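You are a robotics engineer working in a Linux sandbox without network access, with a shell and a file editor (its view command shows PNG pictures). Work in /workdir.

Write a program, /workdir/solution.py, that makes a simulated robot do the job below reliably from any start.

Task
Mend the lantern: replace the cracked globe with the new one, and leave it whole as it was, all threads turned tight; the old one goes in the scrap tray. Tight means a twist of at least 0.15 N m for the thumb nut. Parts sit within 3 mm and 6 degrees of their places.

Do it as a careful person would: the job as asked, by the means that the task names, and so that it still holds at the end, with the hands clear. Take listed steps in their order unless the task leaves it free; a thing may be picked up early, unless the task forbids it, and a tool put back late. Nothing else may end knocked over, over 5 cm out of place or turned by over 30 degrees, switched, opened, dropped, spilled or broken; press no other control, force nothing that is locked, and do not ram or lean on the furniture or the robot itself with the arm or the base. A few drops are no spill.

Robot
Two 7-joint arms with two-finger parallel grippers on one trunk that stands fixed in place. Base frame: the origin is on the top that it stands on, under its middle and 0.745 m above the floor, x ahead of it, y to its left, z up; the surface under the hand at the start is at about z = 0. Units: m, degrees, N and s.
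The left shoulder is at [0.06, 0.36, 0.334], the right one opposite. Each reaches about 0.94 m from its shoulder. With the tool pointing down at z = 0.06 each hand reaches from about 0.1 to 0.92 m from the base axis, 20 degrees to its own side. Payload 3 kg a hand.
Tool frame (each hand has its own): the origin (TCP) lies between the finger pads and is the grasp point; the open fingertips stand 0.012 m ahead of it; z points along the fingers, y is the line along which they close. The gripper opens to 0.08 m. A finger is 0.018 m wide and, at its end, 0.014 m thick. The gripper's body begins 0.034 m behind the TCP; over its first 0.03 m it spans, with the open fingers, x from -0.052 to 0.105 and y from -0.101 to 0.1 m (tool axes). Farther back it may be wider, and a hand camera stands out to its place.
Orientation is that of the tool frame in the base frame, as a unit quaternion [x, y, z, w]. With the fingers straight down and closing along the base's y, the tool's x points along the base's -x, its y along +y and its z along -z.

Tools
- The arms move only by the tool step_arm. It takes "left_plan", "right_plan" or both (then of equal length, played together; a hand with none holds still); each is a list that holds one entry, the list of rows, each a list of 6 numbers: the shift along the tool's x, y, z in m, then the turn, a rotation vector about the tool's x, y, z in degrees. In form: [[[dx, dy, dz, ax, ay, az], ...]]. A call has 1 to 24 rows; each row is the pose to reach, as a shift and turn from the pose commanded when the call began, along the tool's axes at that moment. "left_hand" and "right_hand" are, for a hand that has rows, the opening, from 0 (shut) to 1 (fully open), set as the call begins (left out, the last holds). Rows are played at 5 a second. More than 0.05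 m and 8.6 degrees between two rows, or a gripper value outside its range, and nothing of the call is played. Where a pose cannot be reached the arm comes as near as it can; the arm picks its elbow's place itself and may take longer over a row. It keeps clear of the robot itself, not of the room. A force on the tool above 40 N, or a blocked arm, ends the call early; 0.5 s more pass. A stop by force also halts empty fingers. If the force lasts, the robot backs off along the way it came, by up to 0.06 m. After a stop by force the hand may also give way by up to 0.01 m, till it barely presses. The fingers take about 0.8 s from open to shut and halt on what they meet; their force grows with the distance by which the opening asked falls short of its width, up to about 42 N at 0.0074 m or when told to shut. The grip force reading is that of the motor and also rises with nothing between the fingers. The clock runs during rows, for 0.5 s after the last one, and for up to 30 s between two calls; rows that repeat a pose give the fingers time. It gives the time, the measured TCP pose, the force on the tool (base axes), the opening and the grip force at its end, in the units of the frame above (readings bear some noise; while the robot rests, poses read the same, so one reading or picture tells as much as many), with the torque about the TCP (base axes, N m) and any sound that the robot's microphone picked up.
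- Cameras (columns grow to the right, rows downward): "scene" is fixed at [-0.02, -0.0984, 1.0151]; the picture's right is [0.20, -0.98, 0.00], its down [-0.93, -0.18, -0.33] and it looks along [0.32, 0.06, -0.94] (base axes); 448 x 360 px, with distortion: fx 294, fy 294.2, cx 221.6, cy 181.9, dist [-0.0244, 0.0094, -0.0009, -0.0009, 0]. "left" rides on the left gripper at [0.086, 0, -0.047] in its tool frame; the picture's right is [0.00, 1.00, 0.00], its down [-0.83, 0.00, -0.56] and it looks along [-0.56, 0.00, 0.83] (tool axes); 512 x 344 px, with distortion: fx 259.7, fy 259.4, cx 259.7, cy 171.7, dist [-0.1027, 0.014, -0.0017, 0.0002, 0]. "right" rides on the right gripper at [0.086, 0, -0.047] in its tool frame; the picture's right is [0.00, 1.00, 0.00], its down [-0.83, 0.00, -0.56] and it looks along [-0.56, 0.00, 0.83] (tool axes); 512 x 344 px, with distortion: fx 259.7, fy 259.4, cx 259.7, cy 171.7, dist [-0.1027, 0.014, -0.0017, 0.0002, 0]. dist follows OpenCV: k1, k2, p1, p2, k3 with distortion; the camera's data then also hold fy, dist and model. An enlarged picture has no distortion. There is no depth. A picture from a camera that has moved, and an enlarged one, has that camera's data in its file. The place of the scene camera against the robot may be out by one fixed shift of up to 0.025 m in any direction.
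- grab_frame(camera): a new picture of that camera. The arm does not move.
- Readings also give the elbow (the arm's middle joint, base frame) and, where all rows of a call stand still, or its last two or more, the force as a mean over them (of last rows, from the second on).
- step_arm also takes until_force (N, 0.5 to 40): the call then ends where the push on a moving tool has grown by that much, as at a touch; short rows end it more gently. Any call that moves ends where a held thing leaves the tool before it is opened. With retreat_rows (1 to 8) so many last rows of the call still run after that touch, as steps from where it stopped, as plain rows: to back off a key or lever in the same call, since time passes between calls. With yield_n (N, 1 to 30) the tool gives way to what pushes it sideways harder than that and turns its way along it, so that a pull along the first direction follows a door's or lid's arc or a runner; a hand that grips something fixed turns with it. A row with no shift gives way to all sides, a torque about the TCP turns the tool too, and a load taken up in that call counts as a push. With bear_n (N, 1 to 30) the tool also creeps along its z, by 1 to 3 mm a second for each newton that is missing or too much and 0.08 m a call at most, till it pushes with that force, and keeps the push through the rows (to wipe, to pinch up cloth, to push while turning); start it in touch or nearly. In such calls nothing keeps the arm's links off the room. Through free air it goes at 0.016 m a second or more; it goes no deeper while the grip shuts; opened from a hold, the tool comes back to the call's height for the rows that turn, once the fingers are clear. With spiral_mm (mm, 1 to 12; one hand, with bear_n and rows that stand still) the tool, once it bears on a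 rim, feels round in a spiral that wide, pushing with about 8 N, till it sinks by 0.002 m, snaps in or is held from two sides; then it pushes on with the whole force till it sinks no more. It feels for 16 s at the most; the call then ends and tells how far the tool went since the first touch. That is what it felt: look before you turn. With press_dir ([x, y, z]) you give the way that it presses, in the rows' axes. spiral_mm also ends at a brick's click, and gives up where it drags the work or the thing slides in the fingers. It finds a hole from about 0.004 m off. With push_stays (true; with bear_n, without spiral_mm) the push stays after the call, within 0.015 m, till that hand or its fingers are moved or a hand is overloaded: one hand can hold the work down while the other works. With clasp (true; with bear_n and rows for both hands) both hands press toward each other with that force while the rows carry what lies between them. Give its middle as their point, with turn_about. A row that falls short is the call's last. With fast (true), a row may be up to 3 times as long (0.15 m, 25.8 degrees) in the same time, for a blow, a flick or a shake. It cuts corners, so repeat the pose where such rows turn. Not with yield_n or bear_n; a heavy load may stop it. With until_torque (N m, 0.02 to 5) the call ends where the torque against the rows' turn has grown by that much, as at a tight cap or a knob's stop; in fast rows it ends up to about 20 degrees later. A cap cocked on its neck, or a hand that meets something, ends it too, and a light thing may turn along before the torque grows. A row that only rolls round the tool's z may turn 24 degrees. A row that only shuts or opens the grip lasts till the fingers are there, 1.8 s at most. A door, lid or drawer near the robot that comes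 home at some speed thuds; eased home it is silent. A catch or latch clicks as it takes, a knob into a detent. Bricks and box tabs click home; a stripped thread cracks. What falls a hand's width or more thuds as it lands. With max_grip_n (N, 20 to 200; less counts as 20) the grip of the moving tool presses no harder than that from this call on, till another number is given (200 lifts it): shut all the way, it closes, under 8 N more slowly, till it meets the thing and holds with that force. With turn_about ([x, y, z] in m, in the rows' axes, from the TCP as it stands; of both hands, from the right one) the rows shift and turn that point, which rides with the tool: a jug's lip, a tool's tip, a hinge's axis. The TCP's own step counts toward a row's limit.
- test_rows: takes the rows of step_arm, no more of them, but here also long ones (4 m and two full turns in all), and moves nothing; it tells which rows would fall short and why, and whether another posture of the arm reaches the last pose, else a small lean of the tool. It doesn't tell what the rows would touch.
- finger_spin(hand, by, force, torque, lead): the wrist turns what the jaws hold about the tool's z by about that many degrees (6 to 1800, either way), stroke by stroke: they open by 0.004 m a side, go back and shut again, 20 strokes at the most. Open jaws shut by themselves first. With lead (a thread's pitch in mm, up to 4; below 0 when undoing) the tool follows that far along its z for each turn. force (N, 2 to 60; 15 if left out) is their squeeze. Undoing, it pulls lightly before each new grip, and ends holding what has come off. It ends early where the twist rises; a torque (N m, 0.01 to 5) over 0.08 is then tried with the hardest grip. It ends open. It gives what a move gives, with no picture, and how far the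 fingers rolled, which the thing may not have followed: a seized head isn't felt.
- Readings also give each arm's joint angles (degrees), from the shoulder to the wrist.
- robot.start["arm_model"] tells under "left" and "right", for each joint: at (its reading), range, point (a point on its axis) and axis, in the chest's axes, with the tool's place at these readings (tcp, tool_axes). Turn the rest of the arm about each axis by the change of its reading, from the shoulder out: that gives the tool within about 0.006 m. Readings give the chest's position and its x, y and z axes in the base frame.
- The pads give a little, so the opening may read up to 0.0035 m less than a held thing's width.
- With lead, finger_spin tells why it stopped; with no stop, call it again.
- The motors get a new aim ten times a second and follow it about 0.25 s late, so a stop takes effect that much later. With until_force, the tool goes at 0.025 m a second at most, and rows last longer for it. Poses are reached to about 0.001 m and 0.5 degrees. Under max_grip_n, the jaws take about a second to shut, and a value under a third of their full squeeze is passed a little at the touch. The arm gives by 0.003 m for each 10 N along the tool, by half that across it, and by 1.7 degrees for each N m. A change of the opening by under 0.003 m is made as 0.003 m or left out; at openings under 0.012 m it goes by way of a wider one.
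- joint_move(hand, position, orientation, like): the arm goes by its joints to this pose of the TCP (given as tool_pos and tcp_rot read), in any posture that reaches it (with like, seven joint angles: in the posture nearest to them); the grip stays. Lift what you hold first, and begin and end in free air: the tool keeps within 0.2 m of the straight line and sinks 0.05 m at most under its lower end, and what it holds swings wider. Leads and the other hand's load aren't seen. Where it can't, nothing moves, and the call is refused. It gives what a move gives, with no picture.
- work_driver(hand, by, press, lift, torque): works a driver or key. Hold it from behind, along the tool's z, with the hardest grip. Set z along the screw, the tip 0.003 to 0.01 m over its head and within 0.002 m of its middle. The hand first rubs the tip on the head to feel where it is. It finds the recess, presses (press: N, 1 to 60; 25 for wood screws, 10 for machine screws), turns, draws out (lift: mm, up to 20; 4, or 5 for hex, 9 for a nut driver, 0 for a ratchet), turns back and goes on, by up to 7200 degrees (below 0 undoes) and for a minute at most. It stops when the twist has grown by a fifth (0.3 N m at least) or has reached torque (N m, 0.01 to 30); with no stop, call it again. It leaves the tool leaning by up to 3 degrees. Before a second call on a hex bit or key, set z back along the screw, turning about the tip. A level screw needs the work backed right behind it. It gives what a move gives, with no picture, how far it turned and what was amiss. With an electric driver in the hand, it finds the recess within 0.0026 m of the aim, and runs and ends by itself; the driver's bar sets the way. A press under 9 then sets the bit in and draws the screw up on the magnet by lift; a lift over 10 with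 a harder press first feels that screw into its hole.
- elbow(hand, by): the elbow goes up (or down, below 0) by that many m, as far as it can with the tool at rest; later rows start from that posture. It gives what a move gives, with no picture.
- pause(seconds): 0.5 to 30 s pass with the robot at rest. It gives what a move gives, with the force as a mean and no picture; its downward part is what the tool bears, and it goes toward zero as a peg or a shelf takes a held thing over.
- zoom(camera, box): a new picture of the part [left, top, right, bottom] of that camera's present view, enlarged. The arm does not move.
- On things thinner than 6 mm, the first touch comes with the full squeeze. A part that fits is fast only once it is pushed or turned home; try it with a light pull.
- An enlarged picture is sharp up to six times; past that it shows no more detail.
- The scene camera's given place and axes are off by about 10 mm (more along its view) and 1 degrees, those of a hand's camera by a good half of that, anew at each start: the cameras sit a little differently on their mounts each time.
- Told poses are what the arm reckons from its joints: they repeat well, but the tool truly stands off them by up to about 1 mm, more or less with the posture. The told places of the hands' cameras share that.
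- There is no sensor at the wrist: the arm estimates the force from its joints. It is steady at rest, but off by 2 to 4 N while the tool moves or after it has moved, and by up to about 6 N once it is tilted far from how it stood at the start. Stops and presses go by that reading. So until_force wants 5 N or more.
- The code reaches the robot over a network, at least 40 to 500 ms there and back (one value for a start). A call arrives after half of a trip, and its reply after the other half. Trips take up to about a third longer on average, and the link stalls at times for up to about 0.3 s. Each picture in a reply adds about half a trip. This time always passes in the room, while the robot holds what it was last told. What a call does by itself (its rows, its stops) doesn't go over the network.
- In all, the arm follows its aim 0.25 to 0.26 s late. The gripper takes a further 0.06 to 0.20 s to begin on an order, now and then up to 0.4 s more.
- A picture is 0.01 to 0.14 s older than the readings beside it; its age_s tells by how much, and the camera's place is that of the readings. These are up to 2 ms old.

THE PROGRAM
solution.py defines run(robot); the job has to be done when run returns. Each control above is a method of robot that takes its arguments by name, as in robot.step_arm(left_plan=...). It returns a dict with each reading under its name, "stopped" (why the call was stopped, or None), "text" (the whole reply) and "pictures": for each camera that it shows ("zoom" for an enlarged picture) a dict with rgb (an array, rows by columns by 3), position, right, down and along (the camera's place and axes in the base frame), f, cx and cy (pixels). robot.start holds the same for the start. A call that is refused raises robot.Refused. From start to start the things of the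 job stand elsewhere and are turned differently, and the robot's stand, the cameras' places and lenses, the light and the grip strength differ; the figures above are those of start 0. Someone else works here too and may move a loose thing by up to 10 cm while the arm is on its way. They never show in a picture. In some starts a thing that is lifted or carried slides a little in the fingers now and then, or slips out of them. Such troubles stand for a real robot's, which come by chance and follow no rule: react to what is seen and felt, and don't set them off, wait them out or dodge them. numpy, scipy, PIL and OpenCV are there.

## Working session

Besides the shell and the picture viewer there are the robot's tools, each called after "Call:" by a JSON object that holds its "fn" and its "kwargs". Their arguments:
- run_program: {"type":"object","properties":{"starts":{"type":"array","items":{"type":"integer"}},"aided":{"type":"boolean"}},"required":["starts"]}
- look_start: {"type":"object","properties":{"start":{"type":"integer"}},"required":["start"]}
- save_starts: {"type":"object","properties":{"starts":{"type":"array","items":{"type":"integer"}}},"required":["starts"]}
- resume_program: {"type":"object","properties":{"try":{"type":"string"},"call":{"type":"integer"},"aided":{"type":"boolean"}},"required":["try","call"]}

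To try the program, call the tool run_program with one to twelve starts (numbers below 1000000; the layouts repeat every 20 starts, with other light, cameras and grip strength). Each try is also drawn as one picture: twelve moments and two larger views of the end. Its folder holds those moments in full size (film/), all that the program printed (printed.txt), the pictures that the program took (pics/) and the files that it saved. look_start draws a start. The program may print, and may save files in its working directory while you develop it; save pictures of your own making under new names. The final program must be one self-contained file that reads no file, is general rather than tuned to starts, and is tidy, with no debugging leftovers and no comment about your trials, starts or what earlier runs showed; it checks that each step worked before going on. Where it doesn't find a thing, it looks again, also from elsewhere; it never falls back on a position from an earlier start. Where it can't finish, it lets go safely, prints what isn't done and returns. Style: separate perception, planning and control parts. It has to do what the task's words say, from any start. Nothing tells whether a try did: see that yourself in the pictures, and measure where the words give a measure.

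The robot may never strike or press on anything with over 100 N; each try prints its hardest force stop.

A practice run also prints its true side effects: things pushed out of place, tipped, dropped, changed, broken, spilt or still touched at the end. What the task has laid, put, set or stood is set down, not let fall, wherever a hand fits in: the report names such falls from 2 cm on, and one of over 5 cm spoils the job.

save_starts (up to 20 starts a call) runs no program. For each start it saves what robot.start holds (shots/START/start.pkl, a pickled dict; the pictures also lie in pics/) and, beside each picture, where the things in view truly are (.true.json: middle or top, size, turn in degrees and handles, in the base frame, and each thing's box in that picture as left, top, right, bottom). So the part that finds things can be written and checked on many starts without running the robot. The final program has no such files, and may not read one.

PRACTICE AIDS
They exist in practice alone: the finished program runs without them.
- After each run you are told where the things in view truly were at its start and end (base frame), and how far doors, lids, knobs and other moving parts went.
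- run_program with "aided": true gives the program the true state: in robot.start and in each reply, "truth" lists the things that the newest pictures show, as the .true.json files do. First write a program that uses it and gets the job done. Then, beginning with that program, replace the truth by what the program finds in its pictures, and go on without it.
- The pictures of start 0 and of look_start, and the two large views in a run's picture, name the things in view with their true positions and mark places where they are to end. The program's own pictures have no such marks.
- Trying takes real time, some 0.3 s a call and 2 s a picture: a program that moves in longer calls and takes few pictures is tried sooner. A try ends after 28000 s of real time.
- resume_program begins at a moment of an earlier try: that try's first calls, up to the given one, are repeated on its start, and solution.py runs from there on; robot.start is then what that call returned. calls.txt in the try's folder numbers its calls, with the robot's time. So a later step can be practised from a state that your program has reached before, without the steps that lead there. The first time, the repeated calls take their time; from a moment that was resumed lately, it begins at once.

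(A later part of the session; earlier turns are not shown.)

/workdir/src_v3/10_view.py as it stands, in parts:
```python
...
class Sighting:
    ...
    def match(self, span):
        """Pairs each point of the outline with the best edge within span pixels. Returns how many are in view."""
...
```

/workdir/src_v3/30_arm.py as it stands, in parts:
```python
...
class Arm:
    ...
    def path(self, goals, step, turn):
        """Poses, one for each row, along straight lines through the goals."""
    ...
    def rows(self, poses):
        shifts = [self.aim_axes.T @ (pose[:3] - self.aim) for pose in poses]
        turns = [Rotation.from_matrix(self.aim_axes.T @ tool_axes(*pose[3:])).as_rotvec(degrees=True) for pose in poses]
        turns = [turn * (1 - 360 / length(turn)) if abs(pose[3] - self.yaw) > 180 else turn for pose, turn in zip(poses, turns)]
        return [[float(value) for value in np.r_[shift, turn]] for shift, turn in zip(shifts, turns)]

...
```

```bash
cd /workdir && cat src/00_head.py src/30_arm.py
```

```text
"""Change the globe of a lantern with two arms and their hand cameras.

Parts: measures of the things, perception, planning, control, and the job itself.
Lengths are in metres and angles in degrees, in the robot's base frame.
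"""
import itertools
import math
from typing import NamedTuple

import cv2
import numpy as np
from scipy import ndimage
from scipy.optimize import least_squares
from scipy.spatial.transform import Rotation

# ======================================================================================
# Measures of the things
# ======================================================================================

POSTS = (0.048, -0.048)             # where the two posts stand, along the lantern's x axis
TANK_RADIUS, TANK_TOP, STUD_TOP = 0.06, 0.052, 0.141
NUT_RADIUS, NUT_BORE, NUT_WHEEL, NUT_HEIGHT = 0.01253, 0.00325, 0.010, 0.014
NUT_TOP = 0.146                     # top of a tight nut
THREAD_PITCH, THREAD_LENGTH = 0.001, 0.006
TIGHT = 0.15                        # N m
DOME_RADIUS, KNOB_RADIUS, HOOD_HEIGHT, HOOD_TOP = 0.034, 0.0109, 0.041, 0.163
GLOBE_RADIUS, GLOBE_BORE, GLOBE_HEIGHT, GLOBE_TOP = 0.028, 0.0246, 0.075, 0.127
SCRAP_SIZE, SCRAP_RIM, TRAY_FLOOR = np.array([0.17, 0.15]), 0.03, 0.004
STAND_TOP, STAND_LEAN = 0.265, 0.3  # of the leaflet's stand, whose face leans away from the robot

# A finger as blocks between cross sections: (tool z, half width, span outward from the pad).
FINGER_PARTS = [[(0.013, 0.010, (-0.0005, 0.011)), (-0.009, 0.011, (-0.0005, 0.017))],
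                [(-0.007, 0.011, (0.003, 0.017)), (-0.034, 0.012, (0.008, 0.028))]]

FINGERTIP, PALM = 0.012, 0.034      # ahead of the TCP and behind it

UP = np.array([0.0, 0.0, 1.0])


class Trouble(Exception):
    """A step did not work."""


class Slip(Trouble):
    """A part has left the fingers."""


def at(xy, z):
    return np.array([xy[0], xy[1], z], float)


def heading(angle):
    return np.array([math.cos(math.radians(angle)), math.sin(math.radians(angle))])


def bearing(vector):
    return math.degrees(math.atan2(vector[1], vector[0]))


def length(vector):
    return float(np.linalg.norm(vector))


def limited(vector, most):
    return vector * min(1.0, most / (length(vector) + 1e-12))


def wrap(angle, period=360.0):
    return (angle + period / 2) % period - period / 2


def rotation(vector):
    return Rotation.from_rotvec(vector, degrees=True).as_matrix()


def tool_axes(yaw, pitch=0.0):
    """Fingers down. At yaw 0 the camera rides on the -x side; pitch swings the fingers to that side."""
    return rotation([0, 0, yaw]) @ np.diag([-1.0, 1.0, -1.0]) @ rotation([0, pitch, 0])


class Pose(NamedTuple):
    position: np.ndarray
    axes: np.ndarray

    def __matmul__(self, other):
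        return Pose(self.carry(other.position), self.axes @ other.axes)

    def carry(self, points):
        return self.position + np.asarray(points) @ self.axes.T

    def inverse(self):
        return Pose(-self.position @ self.axes, self.axes.T)

    def changed(self, change, frame):
        """Shifted along the axes of a frame, and turned about them."""
        return Pose(self.position + frame @ change[:3], rotation(frame @ change[3:]) @ self.axes)

    @property
    def yaw(self):
        return bearing(self.axes[:, 0])

    @property
    def tilt(self):
        return math.degrees(math.acos(min(1.0, self.axes[2, 2])))


def upright(position, yaw=0.0):
    return Pose(np.array(position, float), rotation([0, 0, yaw]))


def circle(centre, radius):
    return centre + radius * np.array([at(heading(angle), 0) for angle in range(0, 360, 15)])



# ======================================================================================
# Control
# ======================================================================================

class Arm:
    """One arm with its gripper and camera. A pose is a TCP position with a yaw and a pitch (see tool_axes)."""

    def __init__(self, robot, name):
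        self.robot, self.name, self.reply = robot, name, robot.start
        self.side = 1 if name == "left" else -1
        self.model, self.chest = robot.start["arm_model"][name], np.array(robot.start["chest position"])
        self.shoulder = (self.chest + self.model["point"][0])[:2]
        self.other_shoulder = self.shoulder * [1, -1]
        self.lens = robot.start["pictures"][name]
        camera_axes = Rotation.from_matrix(np.c_[self.lens["right"], self.lens["down"], self.lens["along"]]).as_matrix()
        self.mount = Mount(self.pose.inverse() @ Pose(np.array(self.lens["position"]), camera_axes))
        self.wood = None        # the table's colour in this camera
        self.table = self.held = None
        self.take_over()

    def reading(self, key):
        return self.reply[f"{self.name}_{key}"]

    @property
    def pose(self):
        return Pose(np.array(self.reading("tool_pos")), Rotation.from_quat(self.reading("tcp_rot")).as_matrix())

    @property
    def gap(self):
        return self.reading("finger_gap")

    @property
    def force(self):
        return np.array(self.reading("ft_force"))

    @property
    def twist(self):
        return self.reading("ft_torque")[2]

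    @property
    def hang(self):
        """How far the fingers, or what they hold, reach below the TCP."""
        return self.held.in_hand.position[2] + self.held.kind.height if self.held else FINGERTIP

    def azimuth(self, position):
        return bearing(position[:2] - self.shoulder)

    def take_over(self):
        """Takes the measured pose for the commanded one, after a call that ended elsewhere than asked."""
        self.aim, self.aim_axes = self.pose
        rough = self.azimuth(self.aim) + self.side * self.reading("joint angles")[6]
        self.yaw = rough + wrap(bearing(self.aim_axes[:, 1]) - 90 - rough)
        self.pitch = math.degrees(math.asin(np.clip(self.aim_axes[2, 0], -1, 1)))

    def path(self, goals, step, turn):
        """Poses, one for each row, along straight lines through the goals."""
        poses, last = [], np.r_[self.aim, self.yaw, self.pitch]
        for goal in goals:
            change = goal - last
            near = min(length(pose[:2] - self.other_shoulder) for pose in (last, goal)) < 0.25
            rows = max(length(change[:3]) / min(step, 0.018 if near else 1), length(change[3:]) / turn)
            poses += list(np.linspace(last, goal, 1 + max(1, math.ceil(rows - 1e-6)))[1:])
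            last = goal
        return poses

    def rows(self, poses):
        shifts = [self.aim_axes.T @ (pose[:3] - self.aim) for pose in poses]
        turns = [Rotation.from_matrix(self.aim_axes.T @ tool_axes(*pose[3:])).as_rotvec(degrees=True) for pose in poses]
        turns = [turn * (1 - 360 / length(turn)) if abs(pose[3] - self.yaw) > 180 else turn for pose, turn in zip(poses, turns)]
        return [[float(value) for value in np.r_[shift, turn]] for shift, turn in zip(shifts, turns)]

    def goal(self, position=None, yaw=None, pitch=None):
        return np.r_[self.aim if position is None else position,
                     self.yaw if yaw is None else yaw, self.pitch if pitch is None else pitch]

    def play(self, poses, opening=None, **options):
        """Plays poses as rows. Returns why it stopped early, or None."""
        if opening is not None:
            options[f"{self.name}_hand"] = float(np.clip(opening / 0.08, 0, 1))
        while poses:
            count = next((i for i, pose in enumerate(poses[:24]) if abs(pose[3] - self.yaw) > 150), 24)
            part, poses = poses[:count], poses[count:]
            self.reply = self.robot.step_arm(**{f"{self.name}_plan": [self.rows(part)]}, **options)
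            options.pop(f"{self.name}_hand", None)
            self.aim, (self.yaw, self.pitch) = part[-1][:3].copy(), part[-1][3:]
            self.aim_axes = tool_axes(self.yaw, self.pitch)
            stop = self.reply["stopped"] or next((key for key in self.reply if "out of reach" in key), None)
            debug_move(self, stop)  # DEBUG
            if stop:
                self.take_over()
            if self.held and ("left the tool" in str(stop) or not self.holds(self.held)):
                raise Slip(f"the {self.held.name} slipped out of the fingers")
            if stop:
                return stop
        return None

    def move(self, *goals, step=0.045, turn=8.0, wait=0, settle=0, **options):
        poses = self.path(goals, step, turn)
        return self.play([self.goal()] * wait + poses + poses[-1:] * settle, **options)

    def trim(self):
        """In free air: learns from the measured pose where the commanded one truly is."""
        position, axes = self.pose
        self.aim = self.aim + 0.7 * (position - self.aim)
        slant = Rotation.from_matrix(self.aim_axes.T @ axes).as_rotvec(degrees=True)
        self.aim_axes = self.aim_axes @ rotation(0.5 * slant)

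    def grip(self, opening, **options):
        return self.play([self.goal()], opening=opening, **options)

    def look(self, points=None):
        """A picture from the hand camera; enlarged round the given points."""
        if points is None:
            picture = self.robot.grab_frame(camera=self.name)["pictures"][self.name]
        else:
            whole = View(self.lens, self.pose, self.mount.pose(), self.gap)
            pixels, size = whole.project(points), np.array([whole.width, whole.height])
            low, high = np.clip(pixels.min(0), 0, size), np.clip(pixels.max(0), 0, size)
            half = size * np.clip(np.max((high - low) / size), 0.2, 1.0) / 2
            middle = np.clip((low + high) / 2, half, size - half)
            box = [int(round(value)) for value in np.r_[middle - half, middle + half]]
            picture = self.robot.zoom(camera=self.name, box=box)["pictures"]["zoom"]
        debug_view(self, picture)  # DEBUG
        return View(picture, self.pose, self.mount.pose(), self.gap)

    def posture(self, angles):
        """Goes by the joints to a posture."""
        position, axes = np.array(self.model["tcp"]), np.array(self.model["tool_axes"])
        for joint in reversed(range(7)):
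            turn = rotation(np.array(self.model["axis"][joint]) * (angles[joint] - self.model["at"][joint]))
            position, axes = self.model["point"][joint] + turn @ (position - self.model["point"][joint]), turn @ axes
        self.reply = self.robot.joint_move(hand=self.name, position=(self.chest + position).tolist(),
                                           orientation=Rotation.from_matrix(axes).as_quat().tolist(),
                                           like=[float(angle) for angle in angles])
        debug_move(self, self.reply["stopped"])  # DEBUG
        self.take_over()

    def reaches(self, goals):
        reply = self.robot.test_rows(**{f"{self.name}_plan": [self.rows(goals)]})
        if "fall short" in reply["text"]: log("   test", goals[-1], reply["text"][:200])  # DEBUG
        return not any("fall short" in key for key in reply)

    def go(self, *goals, **options):
        """A move that has to arrive."""
        stop = self.move(*goals, **options)
        if stop:
            raise Trouble(f"the {self.name} arm was stopped: {stop}")

    def holds(self, part):
        return abs(self.gap - part.kind.width) < 0.004

    def legs(self, position, yaw, pitch, height):
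        """Goals that lead to a pose: up to the height, across with room for the shoulder, and down."""
        height = max(height, min(self.aim[2], position[2]))
        first, last = self.goal(at(self.aim, max(height, self.aim[2]))), self.goal(at(position, max(height, position[2])), yaw, pitch)
        middle = (first + last) / 2
        middle[:2] = self.shoulder + heading(self.azimuth(middle)) * max(length(middle[:2] - self.shoulder), NEAR_REACH)
        goals = [first] * bool(first[2] > self.aim[2] + 0.002) + [middle, last]
        return goals + [self.goal(position, yaw, pitch)] * bool(last[2] > position[2] + 0.002)

    def route(self, position, yaw, pitch=0.0, height=0.0):
        """As legs, but over the top of the leaflet's stand where they would graze it on the way."""
        goals = self.legs(position, yaw, pitch, height)
        if self.table:
            poses = [self.goal()] + self.path(goals, 0.03, 15.0)
            gaps = [self.table.stand_gap(hand_points(pose[:3], *pose[3:])) for pose in poses]
            if min(gaps) < min(0.015, gaps[0] - 0.005, gaps[-1] - 0.005):
                log("   over the stand", goals[-1], min(gaps))  # DEBUG
                return self.legs(position, yaw, pitch, max(height, STAND_TOP + 0.025 + self.hang))
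        return goals

    def travel(self, position, yaw, pitch=0.0, height=0.0, **options):
        self.go(*self.route(position, yaw, pitch, height), settle=1, **options)
        self.trim()

    def centre_on(self, position, yaw=None, pitch=None, tolerance=0.0006):
        """Small corrections in free air, till the tool stands at the pose; its height may be out by twice the tolerance."""
        for _ in range(3):
            if length((self.pose.position - position) * [1, 1, 0.5]) < tolerance and yaw is None:
                return
            self.go(self.goal(position, yaw, pitch), step=0.003, settle=1)
            self.aim, yaw = self.pose.position, None

    def lower(self, position):
        """Goes down where the way should be free, so slowly that a touch is no blow. A light push may be a false reading."""
        for _ in range(2):
            before = self.aim[2]
            stop = self.move(self.goal(position), step=0.0025, settle=1, until_force=10)
            if not stop:
                return self.trim()
            if "as much as was asked" not in stop or before - self.aim[2] < 0.002:
                break
        raise Trouble(f"something is in the way of the {self.name} hand")

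    def touch_down(self, z):
        """Goes slowly down till the tool bears, to a little below z at most. Returns whether it bears."""
        return "force" in str(self.move(self.goal(at(self.aim, z - 0.005)), step=0.0007, until_force=5))

    def escape(self, z):
        """Goes gently up to a height; where the robot itself is in the way, at a slant."""
        away = at(heading(bearing(self.aim[:2] - self.other_shoulder)), 0)
        for slant in (0.0, 0.25, 0.5):
            way = max(z - self.aim[2], 0.0)
            if not self.move(self.goal(self.aim + way * (UP + slant * away)), step=0.015, settle=1):
                return

    def rise(self, z):
        if self.aim[2] < z - 0.002:
            self.go(self.goal(at(self.aim, z)), step=0.03)
```

```bash
cd /workdir && cat > dev/t33.py <<'EOF'
# camera height of the nuts: first reading, last readings of screwing on, readings while tightening
import re,glob,os,sys
import numpy as np
for d in sorted(glob.glob('runs/0[234]*')):
    f=d+'/log.txt'
    if not os.path.exists(f): continue
    step=0; rows={}
    for l in open(f):
        m=re.match(r'STEP (\d+)',l)
        if m: step=int(m.group(1))
        m=re.match(r'nut (\d) (\S+) \[\s*(\S+)\s+(\S+)\s+(\S+)\s*\] rise (\S+) (\S+) tool \[\s*(\S+)\s+(\S+)\s+(\S+)\s*\] yaw (\S+)',l)
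        if m: rows.setdefault((int(m.group(1)),'off' if step<3 else 'on' if step<9 else 'tight'),[]).append((float(m.group(5))*1000,float(m.group(6)),float(m.group(7)),int(m.group(11))))
    for k in (0,1):
        if (k,'off') in rows and (k,'on') in rows:
            o=rows[k,'off']; n=rows[k,'on']; t=rows.get((k,'tight'),[])
            print(os.path.basename(d),k,'first %.1f y%4d'%(o[0][0],o[0][3]),'off-end',[r[1] for r in o[-2:]],'| on',[r[1] for r in n[:1]],len(n),[r[1] for r in n[-3:]],'y',n[-1][3],'| tight',[r[1] for r in t])
EOF
python3 dev/t33.py | cut -c1-200
```

```text
022_start112 0 first 145.9 y-150 off-end [5.83, 6.03] | on [6.4] 26 [0.71, 0.52, 0.34] y -74 | tight []
022_start118 0 first 145.9 y-156 off-end [6.06, 5.99] | on [6.02] 25 [0.78, 0.44, 0.51] y -84 | tight [0.3, 0.47, 0.24, 0.19, 0.34, 0.27, 0.16]
022_start118 1 first 145.9 y-155 off-end [6.04, 6.09] | on [6.09] 25 [0.59, 0.45, 0.46] y -89 | tight [0.33, 0.46, 0.19, 0.28, 0.1, 0.06, 0.01, 0.05]
022_start121 0 first 146.2 y  36 off-end [5.85, 6.01] | on [5.92] 26 [0.5, 0.62, 0.28] y 109 | tight [0.39, 0.31, -0.09, 0.15, -0.01, -0.12, -0.1, -0.02]
022_start121 1 first 146.1 y  44 off-end [6.07, 5.9] | on [5.92] 24 [0.55, 0.68, 0.2] y 107 | tight [0.51, 0.56, 0.28, 0.34, 0.39, 0.13, 0.09, 0.24, 0.01, 0.01, -0.02]
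022_start123 0 first 146.0 y-203 off-end [5.82, 5.84] | on [5.71] 24 [0.62, 0.67, 0.41] y -134 | tight [0.49, 0.46, 0.35, 0.2, 0.12, 0.17, -0.24, -0.06, -0.03, 0.03, -0.2]
022_start123 1 first 146.0 y-200 off-end [5.85, 5.87] | on [5.86] 24 [0.79, 0.55, 0.25] y -135 | tight [0.4, 0.21, 0.09, 0.07, 0.21, 0.12, 0.09, -0.02, -0.16, -0.3, -0.18, -0.01, -0.32]
022_start124 0 first 146.0 y -88 off-end [6.17, 6.14] | on [6.22] 26 [0.6, 0.59, 0.42] y -16 | tight [0.35, 0.56, 0.31, 0.19, 0.08, -0.02]
022_start124 1 first 146.1 y -86 off-end [6.18, 6.01] | on [5.93] 25 [0.71, 0.62, 0.36] y -18 | tight [0.42, 0.34, 0.28, 0.08, 0.17, -0.0, 0.05]
022_start127 0 first 145.9 y-160 off-end [5.84, 6.03] | on [6.07] 25 [0.72, 0.46, 0.4] y -91 | tight [0.18, 0.37, 0.19, 0.01, 0.03, 0.11, -0.03, -0.08]
022_start127 1 first 145.8 y-160 off-end [6.02, 5.98] | on [6.2] 26 [0.69, 0.55, 0.44] y -91 | tight [0.3, 0.1, 0.14, -0.06, 0.08]
024_start102 0 first 145.4 y-111 off-end [6.26, 6.21] | on [6.29] 26 [0.63, 0.36, 0.49] y -28 | tight [0.31, 0.18]
024_start102 1 first 145.8 y -91 off-end [5.9, 5.96] | on [6.07] 25 [0.57, 0.6, 0.51] y -39 | tight [0.4, 0.27, -0.15, 0.1]
024_start106 0 first 146.0 y -81 off-end [6.09, 6.33] | on [6.06] 25 [0.83, 0.46, 0.34] y -11 | tight [-0.16, -0.22, -0.35, -0.33]
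024_start106 1 first 146.0 y -77 off-end [5.99, 6.04] | on [5.42] 23 [0.9, 0.53, 0.49] y 165 | tight [0.15, 0.14, 0.1, -0.04, -0.33, -0.38]
024_start108 0 first 146.1 y-133 off-end [6.12, 6.0] | on [5.46] 23 [0.8, 0.49, 0.28] y 122 | tight [0.43, 0.26, 0.03, -0.35, -0.38, -0.31]
024_start108 1 first 146.2 y-133 off-end [5.83, 5.79] | on [5.35] 22 [0.8, 0.68, 0.44] y 115 | tight [0.42, 0.28, 0.16, 0.12, -0.28, -0.6, -0.77, -0.54]
024_start117 0 first 145.9 y-121 off-end [6.04, 5.98] | on [6.29] 26 [0.51, 0.54, 0.39] y -55 | tight [0.31, 0.05, 0.0]
024_start117 1 first 146.0 y-122 off-end [5.83, 5.85] | on [5.93] 25 [0.7, 0.65, 0.31] y -57 | tight [0.33, 0.16, 0.25]
024_start132 0 first 146.1 y-150 off-end [6.15, 6.05] | on [6.09] 25 [0.7, 0.52, 0.52] y -78 | tight [0.19, 0.22, 0.14]
024_start132 1 first 146.2 y-149 off-end [6.04, 6.08] | on [5.9] 25 [0.76, 0.61, 0.49] y -81 | tight [0.04, 0.14, -0.14]
027_start113 0 first 145.9 y -82 off-end [6.05, 5.98] | on [6.11] 25 [0.79, 0.45, 0.45] y 168 | tight [0.42, 0.44, 0.37]
027_start113 1 first 146.1 y -80 off-end [6.09, 5.94] | on [6.0] 25 [0.87, 0.47, 0.39] y 165 | tight [0.35, -0.05, 0.3]
027_start114 0 first 146.0 y-155 off-end [6.04, 6.16] | on [5.89] 24 [0.69, 0.49, 0.39] y 100 | tight [0.23, 0.27, 0.01, 0.12]
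027_start114 1 first 146.0 y-153 off-end [6.05, 6.13] | on [6.0] 25 [0.72, 0.41, 0.31] y 99 | tight [0.19, 0.1, -0.05, 0.06]
027_start115 0 first 145.9 y-144 off-end [5.71, 6.19] | on [6.25] 25 [0.86, 0.58, 0.39] y -75 | tight [0.46, 0.23, 0.39]
027_start115 1 first 146.0 y-144 off-end [6.03, 6.23] | on [6.14] 25 [0.98, 0.6, 0.34] y -78 | tight [0.39, 0.39]
027_start116 0 first 146.0 y-166 off-end [5.81, 5.96] | on [5.84] 25 [0.66, 0.73, 0.29] y -92 | tight [0.42, 0.29]
027_start116 1 first 146.1 y-171 off-end [6.19, 5.96] | on [6.06] 25 [0.75, 0.47, 0.28] y -100 | tight [0.41, 0.13, -0.19, -0.34]
027_start119 0 first 145.7 y-113 off-end [6.01, 5.8] | on [6.23] 25 [0.75, 0.57, 0.5] y -44 | tight [0.39, 0.28, 0.21]
027_start119 1 first 146.1 y-112 off-end [5.96, 6.03] | on [5.8] 25 [0.79, 0.64, 0.47] y -46 | tight [0.44, 0.06, 0.02]
027_start120 0 first 146.2 y-178 off-end [5.85, 6.13] | on [6.09] 25 [0.98, 0.63, 0.2] y -105 | tight [0.29, 0.27, -0.13]
027_start120 1 first 146.2 y-180 off-end [5.86, 5.82] | on [5.78] 25 [0.73, 0.51, 0.36] y -107 | tight [0.32, 0.19, 0.02]
027_start129 0 first 146.1 y-125 off-end [6.01, 6.07] | on [5.95] 24 [0.72, 0.55, 0.49] y 123 | tight [0.36, 0.13, 0.11, -0.35]
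027_start129 1 first 146.1 y-125 off-end [6.09, 6.15] | on [6.23] 25 [0.69, 0.44, 0.51] y -60 | tight [0.24, 0.09, -0.04]
027_start130 0 first 146.2 y-141 off-end [6.05, 6.04] | on [5.88] 24 [0.72, 0.51, 0.46] y -56 | tight [0.39, 0.36, 0.16, -0.0]
027_start130 1 first 146.0 y-143 off-end [6.01, 6.19] | on [6.17] 26 [0.68, 0.58, 0.37] y -60 | tight [0.36, 0.16]
027_start131 0 first 145.9 y-160 off-end [6.18, 5.97] | on [5.9] 25 [0.73, 0.62, 0.47] y -87 | tight [0.32, 0.33, 0.1]
027_start131 1 first 145.9 y-161 off-end [6.01, 6.31] | on [6.03] 25 [0.96, 0.62, 0.18] y -89 | tight [0.2, 0.16, 0.1]
038_start200 0 first 146.5 y-178 off-end [5.74, 5.82] | on [5.7] 24 [0.83, 0.53, 0.4] y -108 | tight [0.51, 0.27, 0.11, -0.01, -0.2]
038_start200 1 first 146.2 y-184 off-end [5.81, 6.02] | on [6.09] 24 [0.73, 0.58, 0.48] y -113 | tight [0.4, 0.31, 0.16, 0.25]
038_start204 0 first 145.8 y -88 off-end [6.09, 6.08] | on [6.2] 27 [0.62, 0.52, 0.21] y -15 | tight [0.18]
038_start204 1 first 146.0 y -85 off-end [5.91, 5.85] | on [6.07] 25 [0.76, 0.67, 0.32] y -18 | tight [0.38, 0.24, -0.07]
038_start219 0 first 145.8 y-113 off-end [6.27, 6.26] | on [5.93] 24 [0.9, 0.55, 0.46] y 143 | tight [0.63, 0.27, 0.33, -0.07]
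038_start219 1 first 145.7 y-102 off-end [6.12, 6.11] | on [6.33] 25 [0.91, 0.42, 0.4] y -39 | tight [0.34, 0.11, 0.25]
041_start401 0 first 145.8 y  36 off-end [6.21, 6.07] | on [6.06] 25 [0.75, 0.39, 0.19] y 107 | tight [0.53, 0.26, 0.05, 0.15]
041_start401 1 first 145.7 y  41 off-end [6.19, 6.07] | on [6.2] 21 [1.46, 1.29, 0.25] y 108 | tight [1.14, 1.0, 0.87, 0.64, 0.31, 0.47, 0.3]
041_start406 0 first 145.9 y -80 off-end [6.01, 6.07] | on [6.03] 27 [0.81, 0.79, 0.34] y -12 | tight []
041_start406 1 first 145.9 y -83 off-end [6.03, 5.98] | on [6.56] 29 [0.7, 0.55, 0.77] y -124 | tight []
041_start408 0 first 146.2 y-134 off-end [6.25, 6.14] | on [5.99] 25 [0.7, 0.62, 0.5] y -62 | tight [-0.15, -0.47]
041_start408 1 first 146.2 y-135 off-end [6.36, 6.09] | on [6.03] 25 [0.74, 0.54, 0.51] y -68 | tight [0.49, 0.27, -0.39]
```

```bash
cd /workdir && cat src/10_view.py src/12_shapes.py
```

```text
# ======================================================================================
# Perception
# ======================================================================================

class View:
    """One picture with the place of its camera, which rides on a tool (the carrier) whose fingers are gap apart."""

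    def __init__(self, picture, carrier, mount, gap):
        self.rgb = np.asarray(picture["rgb"], np.float32)
        self.height, self.width = self.rgb.shape[:2]
        self.focal = np.array([picture["f"], picture.get("fy", picture["f"])], float)
        self.middle = np.array([picture["cx"], picture["cy"]], float)
        self.dist = np.array(picture.get("dist", np.zeros(5)), float)
        self.carrier = carrier
        self.smooth = cv2.GaussianBlur(self.rgb, (0, 0), 0.7)
        self.place(mount)
        self.clear = np.ones((self.height, self.width), np.uint8)
        for side in (-1, 1):
            for part in FINGER_PARTS:
                corners = [[x * half, side * (gap / 2 + y), z] for z, half, ys in part for x in (-1, 1) for y in ys]
                self.block(carrier.carry(corners))

    def block(self, corners):
        """Leaves out the part of the picture that a convex thing covers."""
        cv2.fillConvexPoly(self.clear, cv2.convexHull(self.project(corners).round().astype(np.int32)), 0)

    def place(self, mount):
        self.origin, self.axes = self.carrier @ mount

    def project(self, points):
        local = (np.asarray(points) - self.origin) @ self.axes
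        flat = np.clip(local[..., :2] / np.maximum(local[..., 2:], 1e-3), -1.7, 1.7)
        x, y = flat[..., 0], flat[..., 1]
        k1, k2, p1, p2, k3 = self.dist
        r2 = x * x + y * y
        gain = 1 + r2 * (k1 + r2 * (k2 + r2 * k3))
        bent = np.stack([x * gain + 2 * p1 * x * y + p2 * (r2 + 2 * x * x),
                         y * gain + p1 * (r2 + 2 * y * y) + 2 * p2 * x * y], -1)
        return self.middle + self.focal * bent

    def holds(self, pixels, margin=2):
        u, v = pixels[..., 0], pixels[..., 1]
        inside = (u > margin) & (u < self.width - 1 - margin) & (v > margin) & (v < self.height - 1 - margin)
        return inside & (self.clear[np.where(inside, v, 0).astype(int), np.where(inside, u, 0).astype(int)] > 0)

    def sample(self, pixels, image=None):
        pixels = pixels.astype(np.float32)
        return cv2.remap(self.rgb if image is None else image, pixels[..., 0], pixels[..., 1],
                         cv2.INTER_LINEAR, borderMode=cv2.BORDER_REPLICATE)

    def pixel_size(self, point):
        return float((point - self.origin) @ self.axes[:, 2] / self.focal[0])


def edge_field(rgb, seen):
    """Edges as (cos, sin) of twice their normal's angle; the length is near 1 at clear edges of any contrast."""
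    logs = cv2.GaussianBlur(np.log(rgb + 12), (0, 0), 0.9)
    gx, gy = cv2.Sobel(logs, cv2.CV_32F, 1, 0) / 8, cv2.Sobel(logs, cv2.CV_32F, 0, 1) / 8
    weight = cv2.erode(seen.astype(np.uint8), np.ones((5, 5), np.uint8)) / ((gx * gx + gy * gy).sum(-1) + 0.0015)
    return np.dstack([(gx * gx - gy * gy).sum(-1) * weight, (2 * gx * gy).sum(-1) * weight])


class Plan:
    """A view redrawn as from straight above, true to scale for all that lies at height z."""

    def __init__(self, view, xy, z, reach, cell):
        steps = np.arange(-round(reach / cell), round(reach / cell) + 1) * cell
        self.cell = cell
        self.points = np.stack(np.broadcast_arrays(xy[0] + steps[None, :], xy[1] + steps[:, None], z), -1)
        pixels = view.project(self.points)
        blur = 0.4 * cell / max(view.pixel_size(at(xy, z)), 1e-5)
        self.rgb = view.sample(pixels, cv2.GaussianBlur(view.rgb, (0, 0), min(blur, 6)) if blur > 0.6 else None)
        self.seen = view.holds(pixels)
        self.edges = edge_field(self.rgb, self.seen)

    def ring_score(self, radius):
        """For each cell, how well edges follow a circle round it: about 0.8 for a whole clean one."""
        radius = radius / self.cell
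        y, x = np.mgrid[-int(radius + 3):int(radius + 3) + 1, -int(radius + 3):int(radius + 3) + 1].astype(np.float32)
        distance = np.hypot(x, y) + 1e-6
        kernel = np.exp(-0.5 * ((distance - radius) / 0.7) ** 2)
        kernel /= kernel.sum() * distance ** 2
        return (cv2.filter2D(self.edges[..., 0], -1, kernel * (x * x - y * y), borderType=cv2.BORDER_CONSTANT)
                + cv2.filter2D(self.edges[..., 1], -1, kernel * 2 * x * y, borderType=cv2.BORDER_CONSTANT))

    def peaks(self, score, count=1, apart=0.01):
        """The best places of a score map, as (score, point)."""
        size = 2 * int(apart / self.cell / 2) + 1
        rows, columns = np.nonzero(score >= ndimage.maximum_filter(score, max(size, 3)))
        order = np.argsort(-score[rows, columns])[:count]
        return [(float(score[rows[i], columns[i]]), self.points[rows[i], columns[i]].copy()) for i in order]


class Shape:
    """A rigid thing in its own frame.

    rings: level circular edges (x, z, radius), or arcs (x, z, radius, from, to).
    bodies: turned parts (x, [(z, radius), ...]), which hide what lies behind them and show their outlines.
    lines: straight edges (start, end).
    """

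    def __init__(self, rings=(), bodies=(), lines=(), spacing=0.001):
        self.rings, self.profiles, points, tangents = list(rings), list(bodies), [], []
        for x, z, radius, *arc in rings:
            first, last = np.radians(arc or (0, 360))
            angles = np.linspace(first, last, round((last - first) * np.clip(radius / spacing, 4, 20)), endpoint=False)
            points.append(np.c_[x + radius * np.cos(angles), radius * np.sin(angles), 0 * angles + z])
            tangents.append(np.c_[-np.sin(angles), np.cos(angles), 0 * angles])
        for start, end in np.array(lines):
            points.append(np.linspace(start, end, round(length(end - start) / spacing)))
            tangents.append(0 * points[-1] + (end - start) / length(end - start))
        self.points, self.tangents = np.concatenate(points), np.concatenate(tangents)
        self.bodies = [(np.array([x, 0, 0]), *np.array(profile).T) for x, profile in bodies]
        self.spacing = spacing

    def outline(self, eye):
        """Points and tangents of the edges that an eye at this place faces."""
        points, tangents = [self.points], [self.tangents]
        for foot, heights, radii in self.bodies:
            z = np.arange(heights[0] + self.spacing, heights[-1] - self.spacing / 2, self.spacing)
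            radius = np.interp(z, heights, radii)
            slope = (np.interp(z + 1e-5, heights, radii) - radius) / 1e-5
            cosine = (radius + slope * (eye[2] - z)) / (length((eye - foot)[:2]) + 1e-9)
            z, radius, slope, cosine = (values[np.abs(cosine) < 0.95] for values in (z, radius, slope, cosine))
            for side in (-1, 1):
                angles = math.radians(bearing(eye - foot)) + side * np.arccos(cosine)
                points.append(foot + np.c_[radius * np.cos(angles), radius * np.sin(angles), z])
                along = np.cross(np.c_[np.cos(angles), np.sin(angles), -slope], eye - points[-1])
                tangents.append(along / np.linalg.norm(along, axis=1, keepdims=True))
        return np.concatenate(points), np.concatenate(tangents)

    def hides(self, points, eye, margin=-0.0004):
        """Which of the points lie behind one of the bodies."""
        hidden = np.zeros(len(points), bool)
        for foot, heights, radii in self.bodies:
            z = np.linspace(heights[0] + 0.0003, heights[-1] - 0.0003, 3 + round((heights[-1] - heights[0]) / 0.003))
            part = (z - points[:, 2:]) / (eye[2] - points[:, 2:])
            crossing = (points - foot)[:, None, :2] + part[..., None] * (eye - points)[:, None, :2]
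            hidden |= ((np.linalg.norm(crossing, axis=-1) < np.interp(z, heights, radii) + margin) & (part > 0)).any(1)
        return hidden


class Sighting:
    """A shape's pose, fitted to the edges in one view.

    spread: how far the pose may be out, as shifts along and turns about the axes of frame.
    covers: things (shape, pose in this shape's frame) that hide parts of it.
    """

    def __init__(self, view, shape, pose, spread, frame=np.eye(3), covers=()):
        self.view, self.shape, self.pose, self.frame, self.covers = view, shape, pose, frame, covers
        self.spread, self.support = np.array(spread, float), 0.0

    @property
    def position(self):
        return self.pose.position

    @property
    def good(self):
        return self.support > 0.55

    @property
    def distinct(self):
        """Whether its edges stand out from the picture's grain."""
        view = self.view
        before, after = (view.sample((self.edges + side * self.normals)[None], view.smooth) for side in (-1, 1))
        steps = [np.median(np.linalg.norm(step, axis=-1)) for step in (after - before, view.smooth[:, 2:] - view.smooth[:, :-2])]
        return steps[0] > 3 * steps[1]

    def outline(self, pose):
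        """The points of the shape's visible edges, in its own frame, with their normals in the picture."""
        eye = pose.inverse().carry(self.view.origin)
        points, tangents = self.shape.outline(eye)
        hidden = self.shape.hides(points, eye)
        for shape, place in self.covers:
            inverse = place.inverse()
            hidden |= shape.hides(inverse.carry(points), inverse.carry(eye), 0.0012)
        points, tangents = points[~hidden], tangents[~hidden]
        along = self.view.project(pose.carry(points + 1e-4 * tangents)) - self.view.project(pose.carry(points))
        return points, along[:, ::-1] * [1, -1] / (np.linalg.norm(along, axis=1, keepdims=True) + 1e-9)

    def search(self, reach, steps):
        """Tries all changes of the pose on a grid, and keeps the one whose outline lies best on edges."""
        view = self.view
        ranges = [step * np.arange(-round(far / step), round(far / step) + 1) for far, step in zip(reach, steps)]
        shifts = np.array(list(itertools.product(*ranges[:3]))) @ self.frame.T
        blur = max(0.5, 0.35 * steps[0] / view.pixel_size(self.position))
        field = cv2.GaussianBlur(edge_field(view.rgb, view.clear), (0, 0), blur)
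        field[[0, -1]] = field[:, [0, -1]] = 0
        found = []
        for turn in itertools.product(*ranges[3:]):
            pose = self.pose.changed(np.r_[0, 0, 0, turn], self.frame)
            points, normals = self.outline(pose)
            every = 1 + len(points) // 200
            points, (nx, ny) = points[::every], normals[::every].T
            edges = view.sample(view.project(pose.carry(points) + shifts[:, None]), field)
            scores = (edges * np.c_[nx * nx - ny * ny, 2 * nx * ny]).sum(-1).mean(-1)
            found.append((scores.max(), Pose(pose.position + shifts[scores.argmax()], pose.axes)))
        self.pose = max(found, key=lambda item: item[0])[1]
        return self

    def home_in(self, reach, rise, turn):
        """Searches on finer and finer grids of place, height and yaw."""
        finest = max(1.5 * self.view.pixel_size(self.position), 0.0006)
        step = None
        while step != finest:
            step = max(finest, reach / 10)
            angle = math.degrees(step / POSTS[0])
            self.search((reach, reach, rise, 0, 0, turn), (step, step, 2.5 * step, 1, 1, angle))
            reach, rise, turn = 2 * step, min(rise, 2.5 * step), min(turn, 2 * angle)

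    def match(self, span):
        """Pairs each point of the outline with the best edge within span pixels. Returns how many are in view."""
        points, normals = self.outline(self.pose)
        pixels = self.view.project(self.pose.carry(points))
        seen = self.view.holds(pixels, span + 1)
        if seen.sum() < 20:
            self.points, self.normals, self.edges = points[:0], normals[:0], pixels[:0]
            return 0
        points, normals, pixels = points[seen], normals[seen], pixels[seen]
        steps = np.arange(-span - 1.5, span + 1.51, 0.25)
        profile = self.view.sample(pixels[:, None] + normals[:, None] * steps[None, :, None], self.view.smooth)
        slope = 4 * np.linalg.norm(ndimage.gaussian_filter1d(profile, 2.0, axis=1, order=1, mode="nearest"), axis=-1)
        slope, steps = slope[:, 6:-6], steps[6:-6]
        before, peak, after = slope[:, :-2], slope[:, 1:-1], slope[:, 2:]
        merit = peak * ((peak > before) & (peak >= after) & (peak > 1.5)) * np.exp(-(steps[1:-1] / span) ** 2)
        best = np.arange(len(points)), merit.argmax(1)
        shift = steps[1:-1][best[1]] + 0.125 * (before - after)[best] / np.minimum((before - 2 * peak + after)[best], -1e-6)
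        found = merit[best] > 0
        self.points, self.normals, self.edges = points[found], normals[found], (pixels + normals * shift[:, None])[found]
        return len(points)

    def errors(self, pose):
        """By how many pixels the outline misses its edges at a pose."""
        return ((self.view.project(pose.carry(self.points)) - self.edges) * self.normals).sum(1)

    def fit(self):
        start, change, self.support = self.pose, np.zeros(6), 0.0
        wide = [span for span in (16, 8) if span * self.view.pixel_size(self.position) < 0.0013]
        for span in wide + [4, 2.5, 1.5]:
            count = self.match(span)
            if len(self.points) < 20:
                return self
            for _ in range(4):
                errors = self.errors(start.changed(change * self.spread, self.frame))
                slopes = np.stack([self.errors(start.changed((change + nudge) * self.spread, self.frame)) - errors
                                   for nudge in 0.01 * np.eye(6)], 1) / 0.01
                weighted = slopes.T / (1 + (errors / (0.2 * span)) ** 2)
                change -= np.linalg.solve(weighted @ slopes + np.eye(6), weighted @ errors + change)
            self.pose = start.changed(change * self.spread, self.frame)
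        self.support = float(np.sum(np.abs(self.errors(self.pose)) < 0.7) / count)
        return self


class Mount:
    """How a hand camera truly sits on its tool."""

    SPREAD = np.array([0.006, 0.006, 0.01, 0.6, 0.6, 0.6])

    def __init__(self, told):
        self.told, self.error, self.proven = told, np.zeros(6), False

    def pose(self, error=None):
        return self.told.changed(self.error if error is None else error, self.told.axes)

    def learn(self, sightings, guess):
        """Fits the mount to sightings of a thing that stands on the table. Returns its pose and the worst view's misfit."""
        spread = np.r_[self.SPREAD, 0.05, 0.05, 0.0001, 0.02, 0.02, 5.0]

        def misses(p):
            pose, result = guess.changed(p[6:], np.eye(3)), []
            for sighting in sightings:
                sighting.view.place(self.pose(p[:6]))
                result.append(sighting.errors(pose) * sighting.view.pixel_size(pose.position))
            return result

        def cost(p, softness):
            return np.r_[softness * np.arcsinh(np.concatenate(misses(p * spread)) / softness) / 0.001, p]

        values = np.r_[self.error, np.zeros(6)] / spread
        for softness in (0.003, 0.0003):
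            values = least_squares(cost, values, args=(softness,), max_nfev=20).x
        values *= spread
        self.error = values[:6]
        return guess.changed(values[6:], np.eye(3)), max(float(np.median(np.abs(errors))) for errors in misses(values))


# A part's shape has its origin in the middle of its top, the base's in the middle of its foot.
NUT_FACE = Shape(rings=[(0, 0, NUT_RADIUS), (0, 0, NUT_BORE)], spacing=0.00065)
NUT_SHAPE = Shape(rings=NUT_FACE.rings + [(0, -NUT_WHEEL, NUT_RADIUS)],
                  bodies=[(0, [(-NUT_WHEEL, NUT_RADIUS), (0, NUT_RADIUS)])], spacing=0.00065)
GLOBE_SHAPE = Shape(rings=[(0, 0, GLOBE_BORE), (0, -0.001, GLOBE_RADIUS), (0, 0.001 - GLOBE_HEIGHT, GLOBE_RADIUS)],
                    bodies=[(0, [(0.001 - GLOBE_HEIGHT, GLOBE_RADIUS), (-0.001, GLOBE_RADIUS)])], spacing=0.0015)
HOOD_SHAPE = Shape(
    rings=[(x, z, 0.011, outward - 130, outward + 130) for x, outward in zip(POSTS, (0, 180)) for z in (-0.031, -0.036)]
    + [(x, -0.031, 0.0036) for x in POSTS] + [(0, -0.036, DOME_RADIUS, first, first + 140) for first in (20, 200)]
    + [(0, -0.002, KNOB_RADIUS), (0, 0, 0.009)],
    bodies=[(0, [(0.0203 * math.sin(angle) - 0.036, DOME_RADIUS * math.cos(angle)) for angle in np.linspace(0, 1.2, 9)]),
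            (0, [(-0.017, KNOB_RADIUS), (-0.002, KNOB_RADIUS), (0, 0.009)])]
    + [(x, [(-0.036, 0.011), (-0.031, 0.011)]) for x in POSTS],
    lines=[((x * 0.034, y, -0.031), (x * 0.04, y, -0.031)) for x in (-1, 1) for y in (-0.0089, 0.0089)])
BASE_SHAPE = Shape(
    rings=[(0, 0.0592, 0.033), (0, 0.0592, 0.0303), (0, 0.0473, 0.0595)]
    + [(x, z, radius) for x in POSTS for z, radius in ((0.127, 0.0059), (STUD_TOP, 0.002))],
    bodies=[(x, [(low, radius), (high, radius)]) for x in POSTS for low, high, radius in ((0.056, 0.127, 0.0059), (0.127, 0.1385, 0.003))])


class Kind(NamedTuple):
    """What parts of one kind share."""
    shape: Shape
    height: float
    radius: float       # of its footprint
    width: float        # between the fingers that hold it
    grip: float         # TCP over its top when it is held
    opening: float
    squeeze: float      # N
    hover: float        # over its place on the lantern while it is lined up
    round: bool


NUT = Kind(NUT_SHAPE, NUT_HEIGHT, NUT_RADIUS, 0.024, 0.001, 0.036, 200, 0.016, True)
HOOD = Kind(HOOD_SHAPE, HOOD_HEIGHT, 0.059, 0.021, -0.003, 0.04, 200, 0.03, False)
GLOBE = Kind(GLOBE_SHAPE, GLOBE_HEIGHT, GLOBE_RADIUS, 0.056, -0.011, 0.074, 20, 0.02, True)


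class Part:
    """A part of the lantern, with what is known of it."""

    def __init__(self, name, kind, material, x, top):
        self.name, self.kind, self.shape, self.material = name, kind, kind.shape, material
        self.seat = np.array([x, 0, top])   # its top's place on the lantern
        self.rise = 0.0                     # of a nut, up its thread
        self.twist = 0.0                    # the most that a nut has taken while it was tightened
        self.pose = None                    # where it stands while it is loose
        self.in_hand = None                 # its pose in the tool's frame while it is held
        self.yaw = None                     # of the tool that set it down

    def hull(self, pose, margin=0.003):
        """Points round all of it."""
        return pose.carry(np.concatenate([circle(-UP * z, self.kind.radius + margin) for z in (-0.002, self.kind.height + 0.002)]))


class Lantern:
    """The base, with the parts that are on it."""

    name = "lantern"

    def __init__(self, parts):
        self.pose, self.parts = None, list(parts)

    def place(self, part):
        return self.pose @ upright(part.seat + UP * part.rise)

    def model(self, kinds=(NUT,)):
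        """The base as one shape with the parts of some kinds; and the other parts, which have play, as covers."""
        rings, bodies, covers = list(BASE_SHAPE.rings), list(BASE_SHAPE.profiles), []
        for part in self.parts:
            x, _, top = part.seat + UP * part.rise
            if part.kind in kinds:
                rings += [(x + aside, top + z, *rest) for aside, z, *rest in part.shape.rings]
                bodies += [(x + aside, [(top + z, radius) for z, radius in profile]) for aside, profile in part.shape.profiles]
            else:
                covers.append((part.shape, upright(part.seat)))
        return Shape(rings, bodies), covers
```

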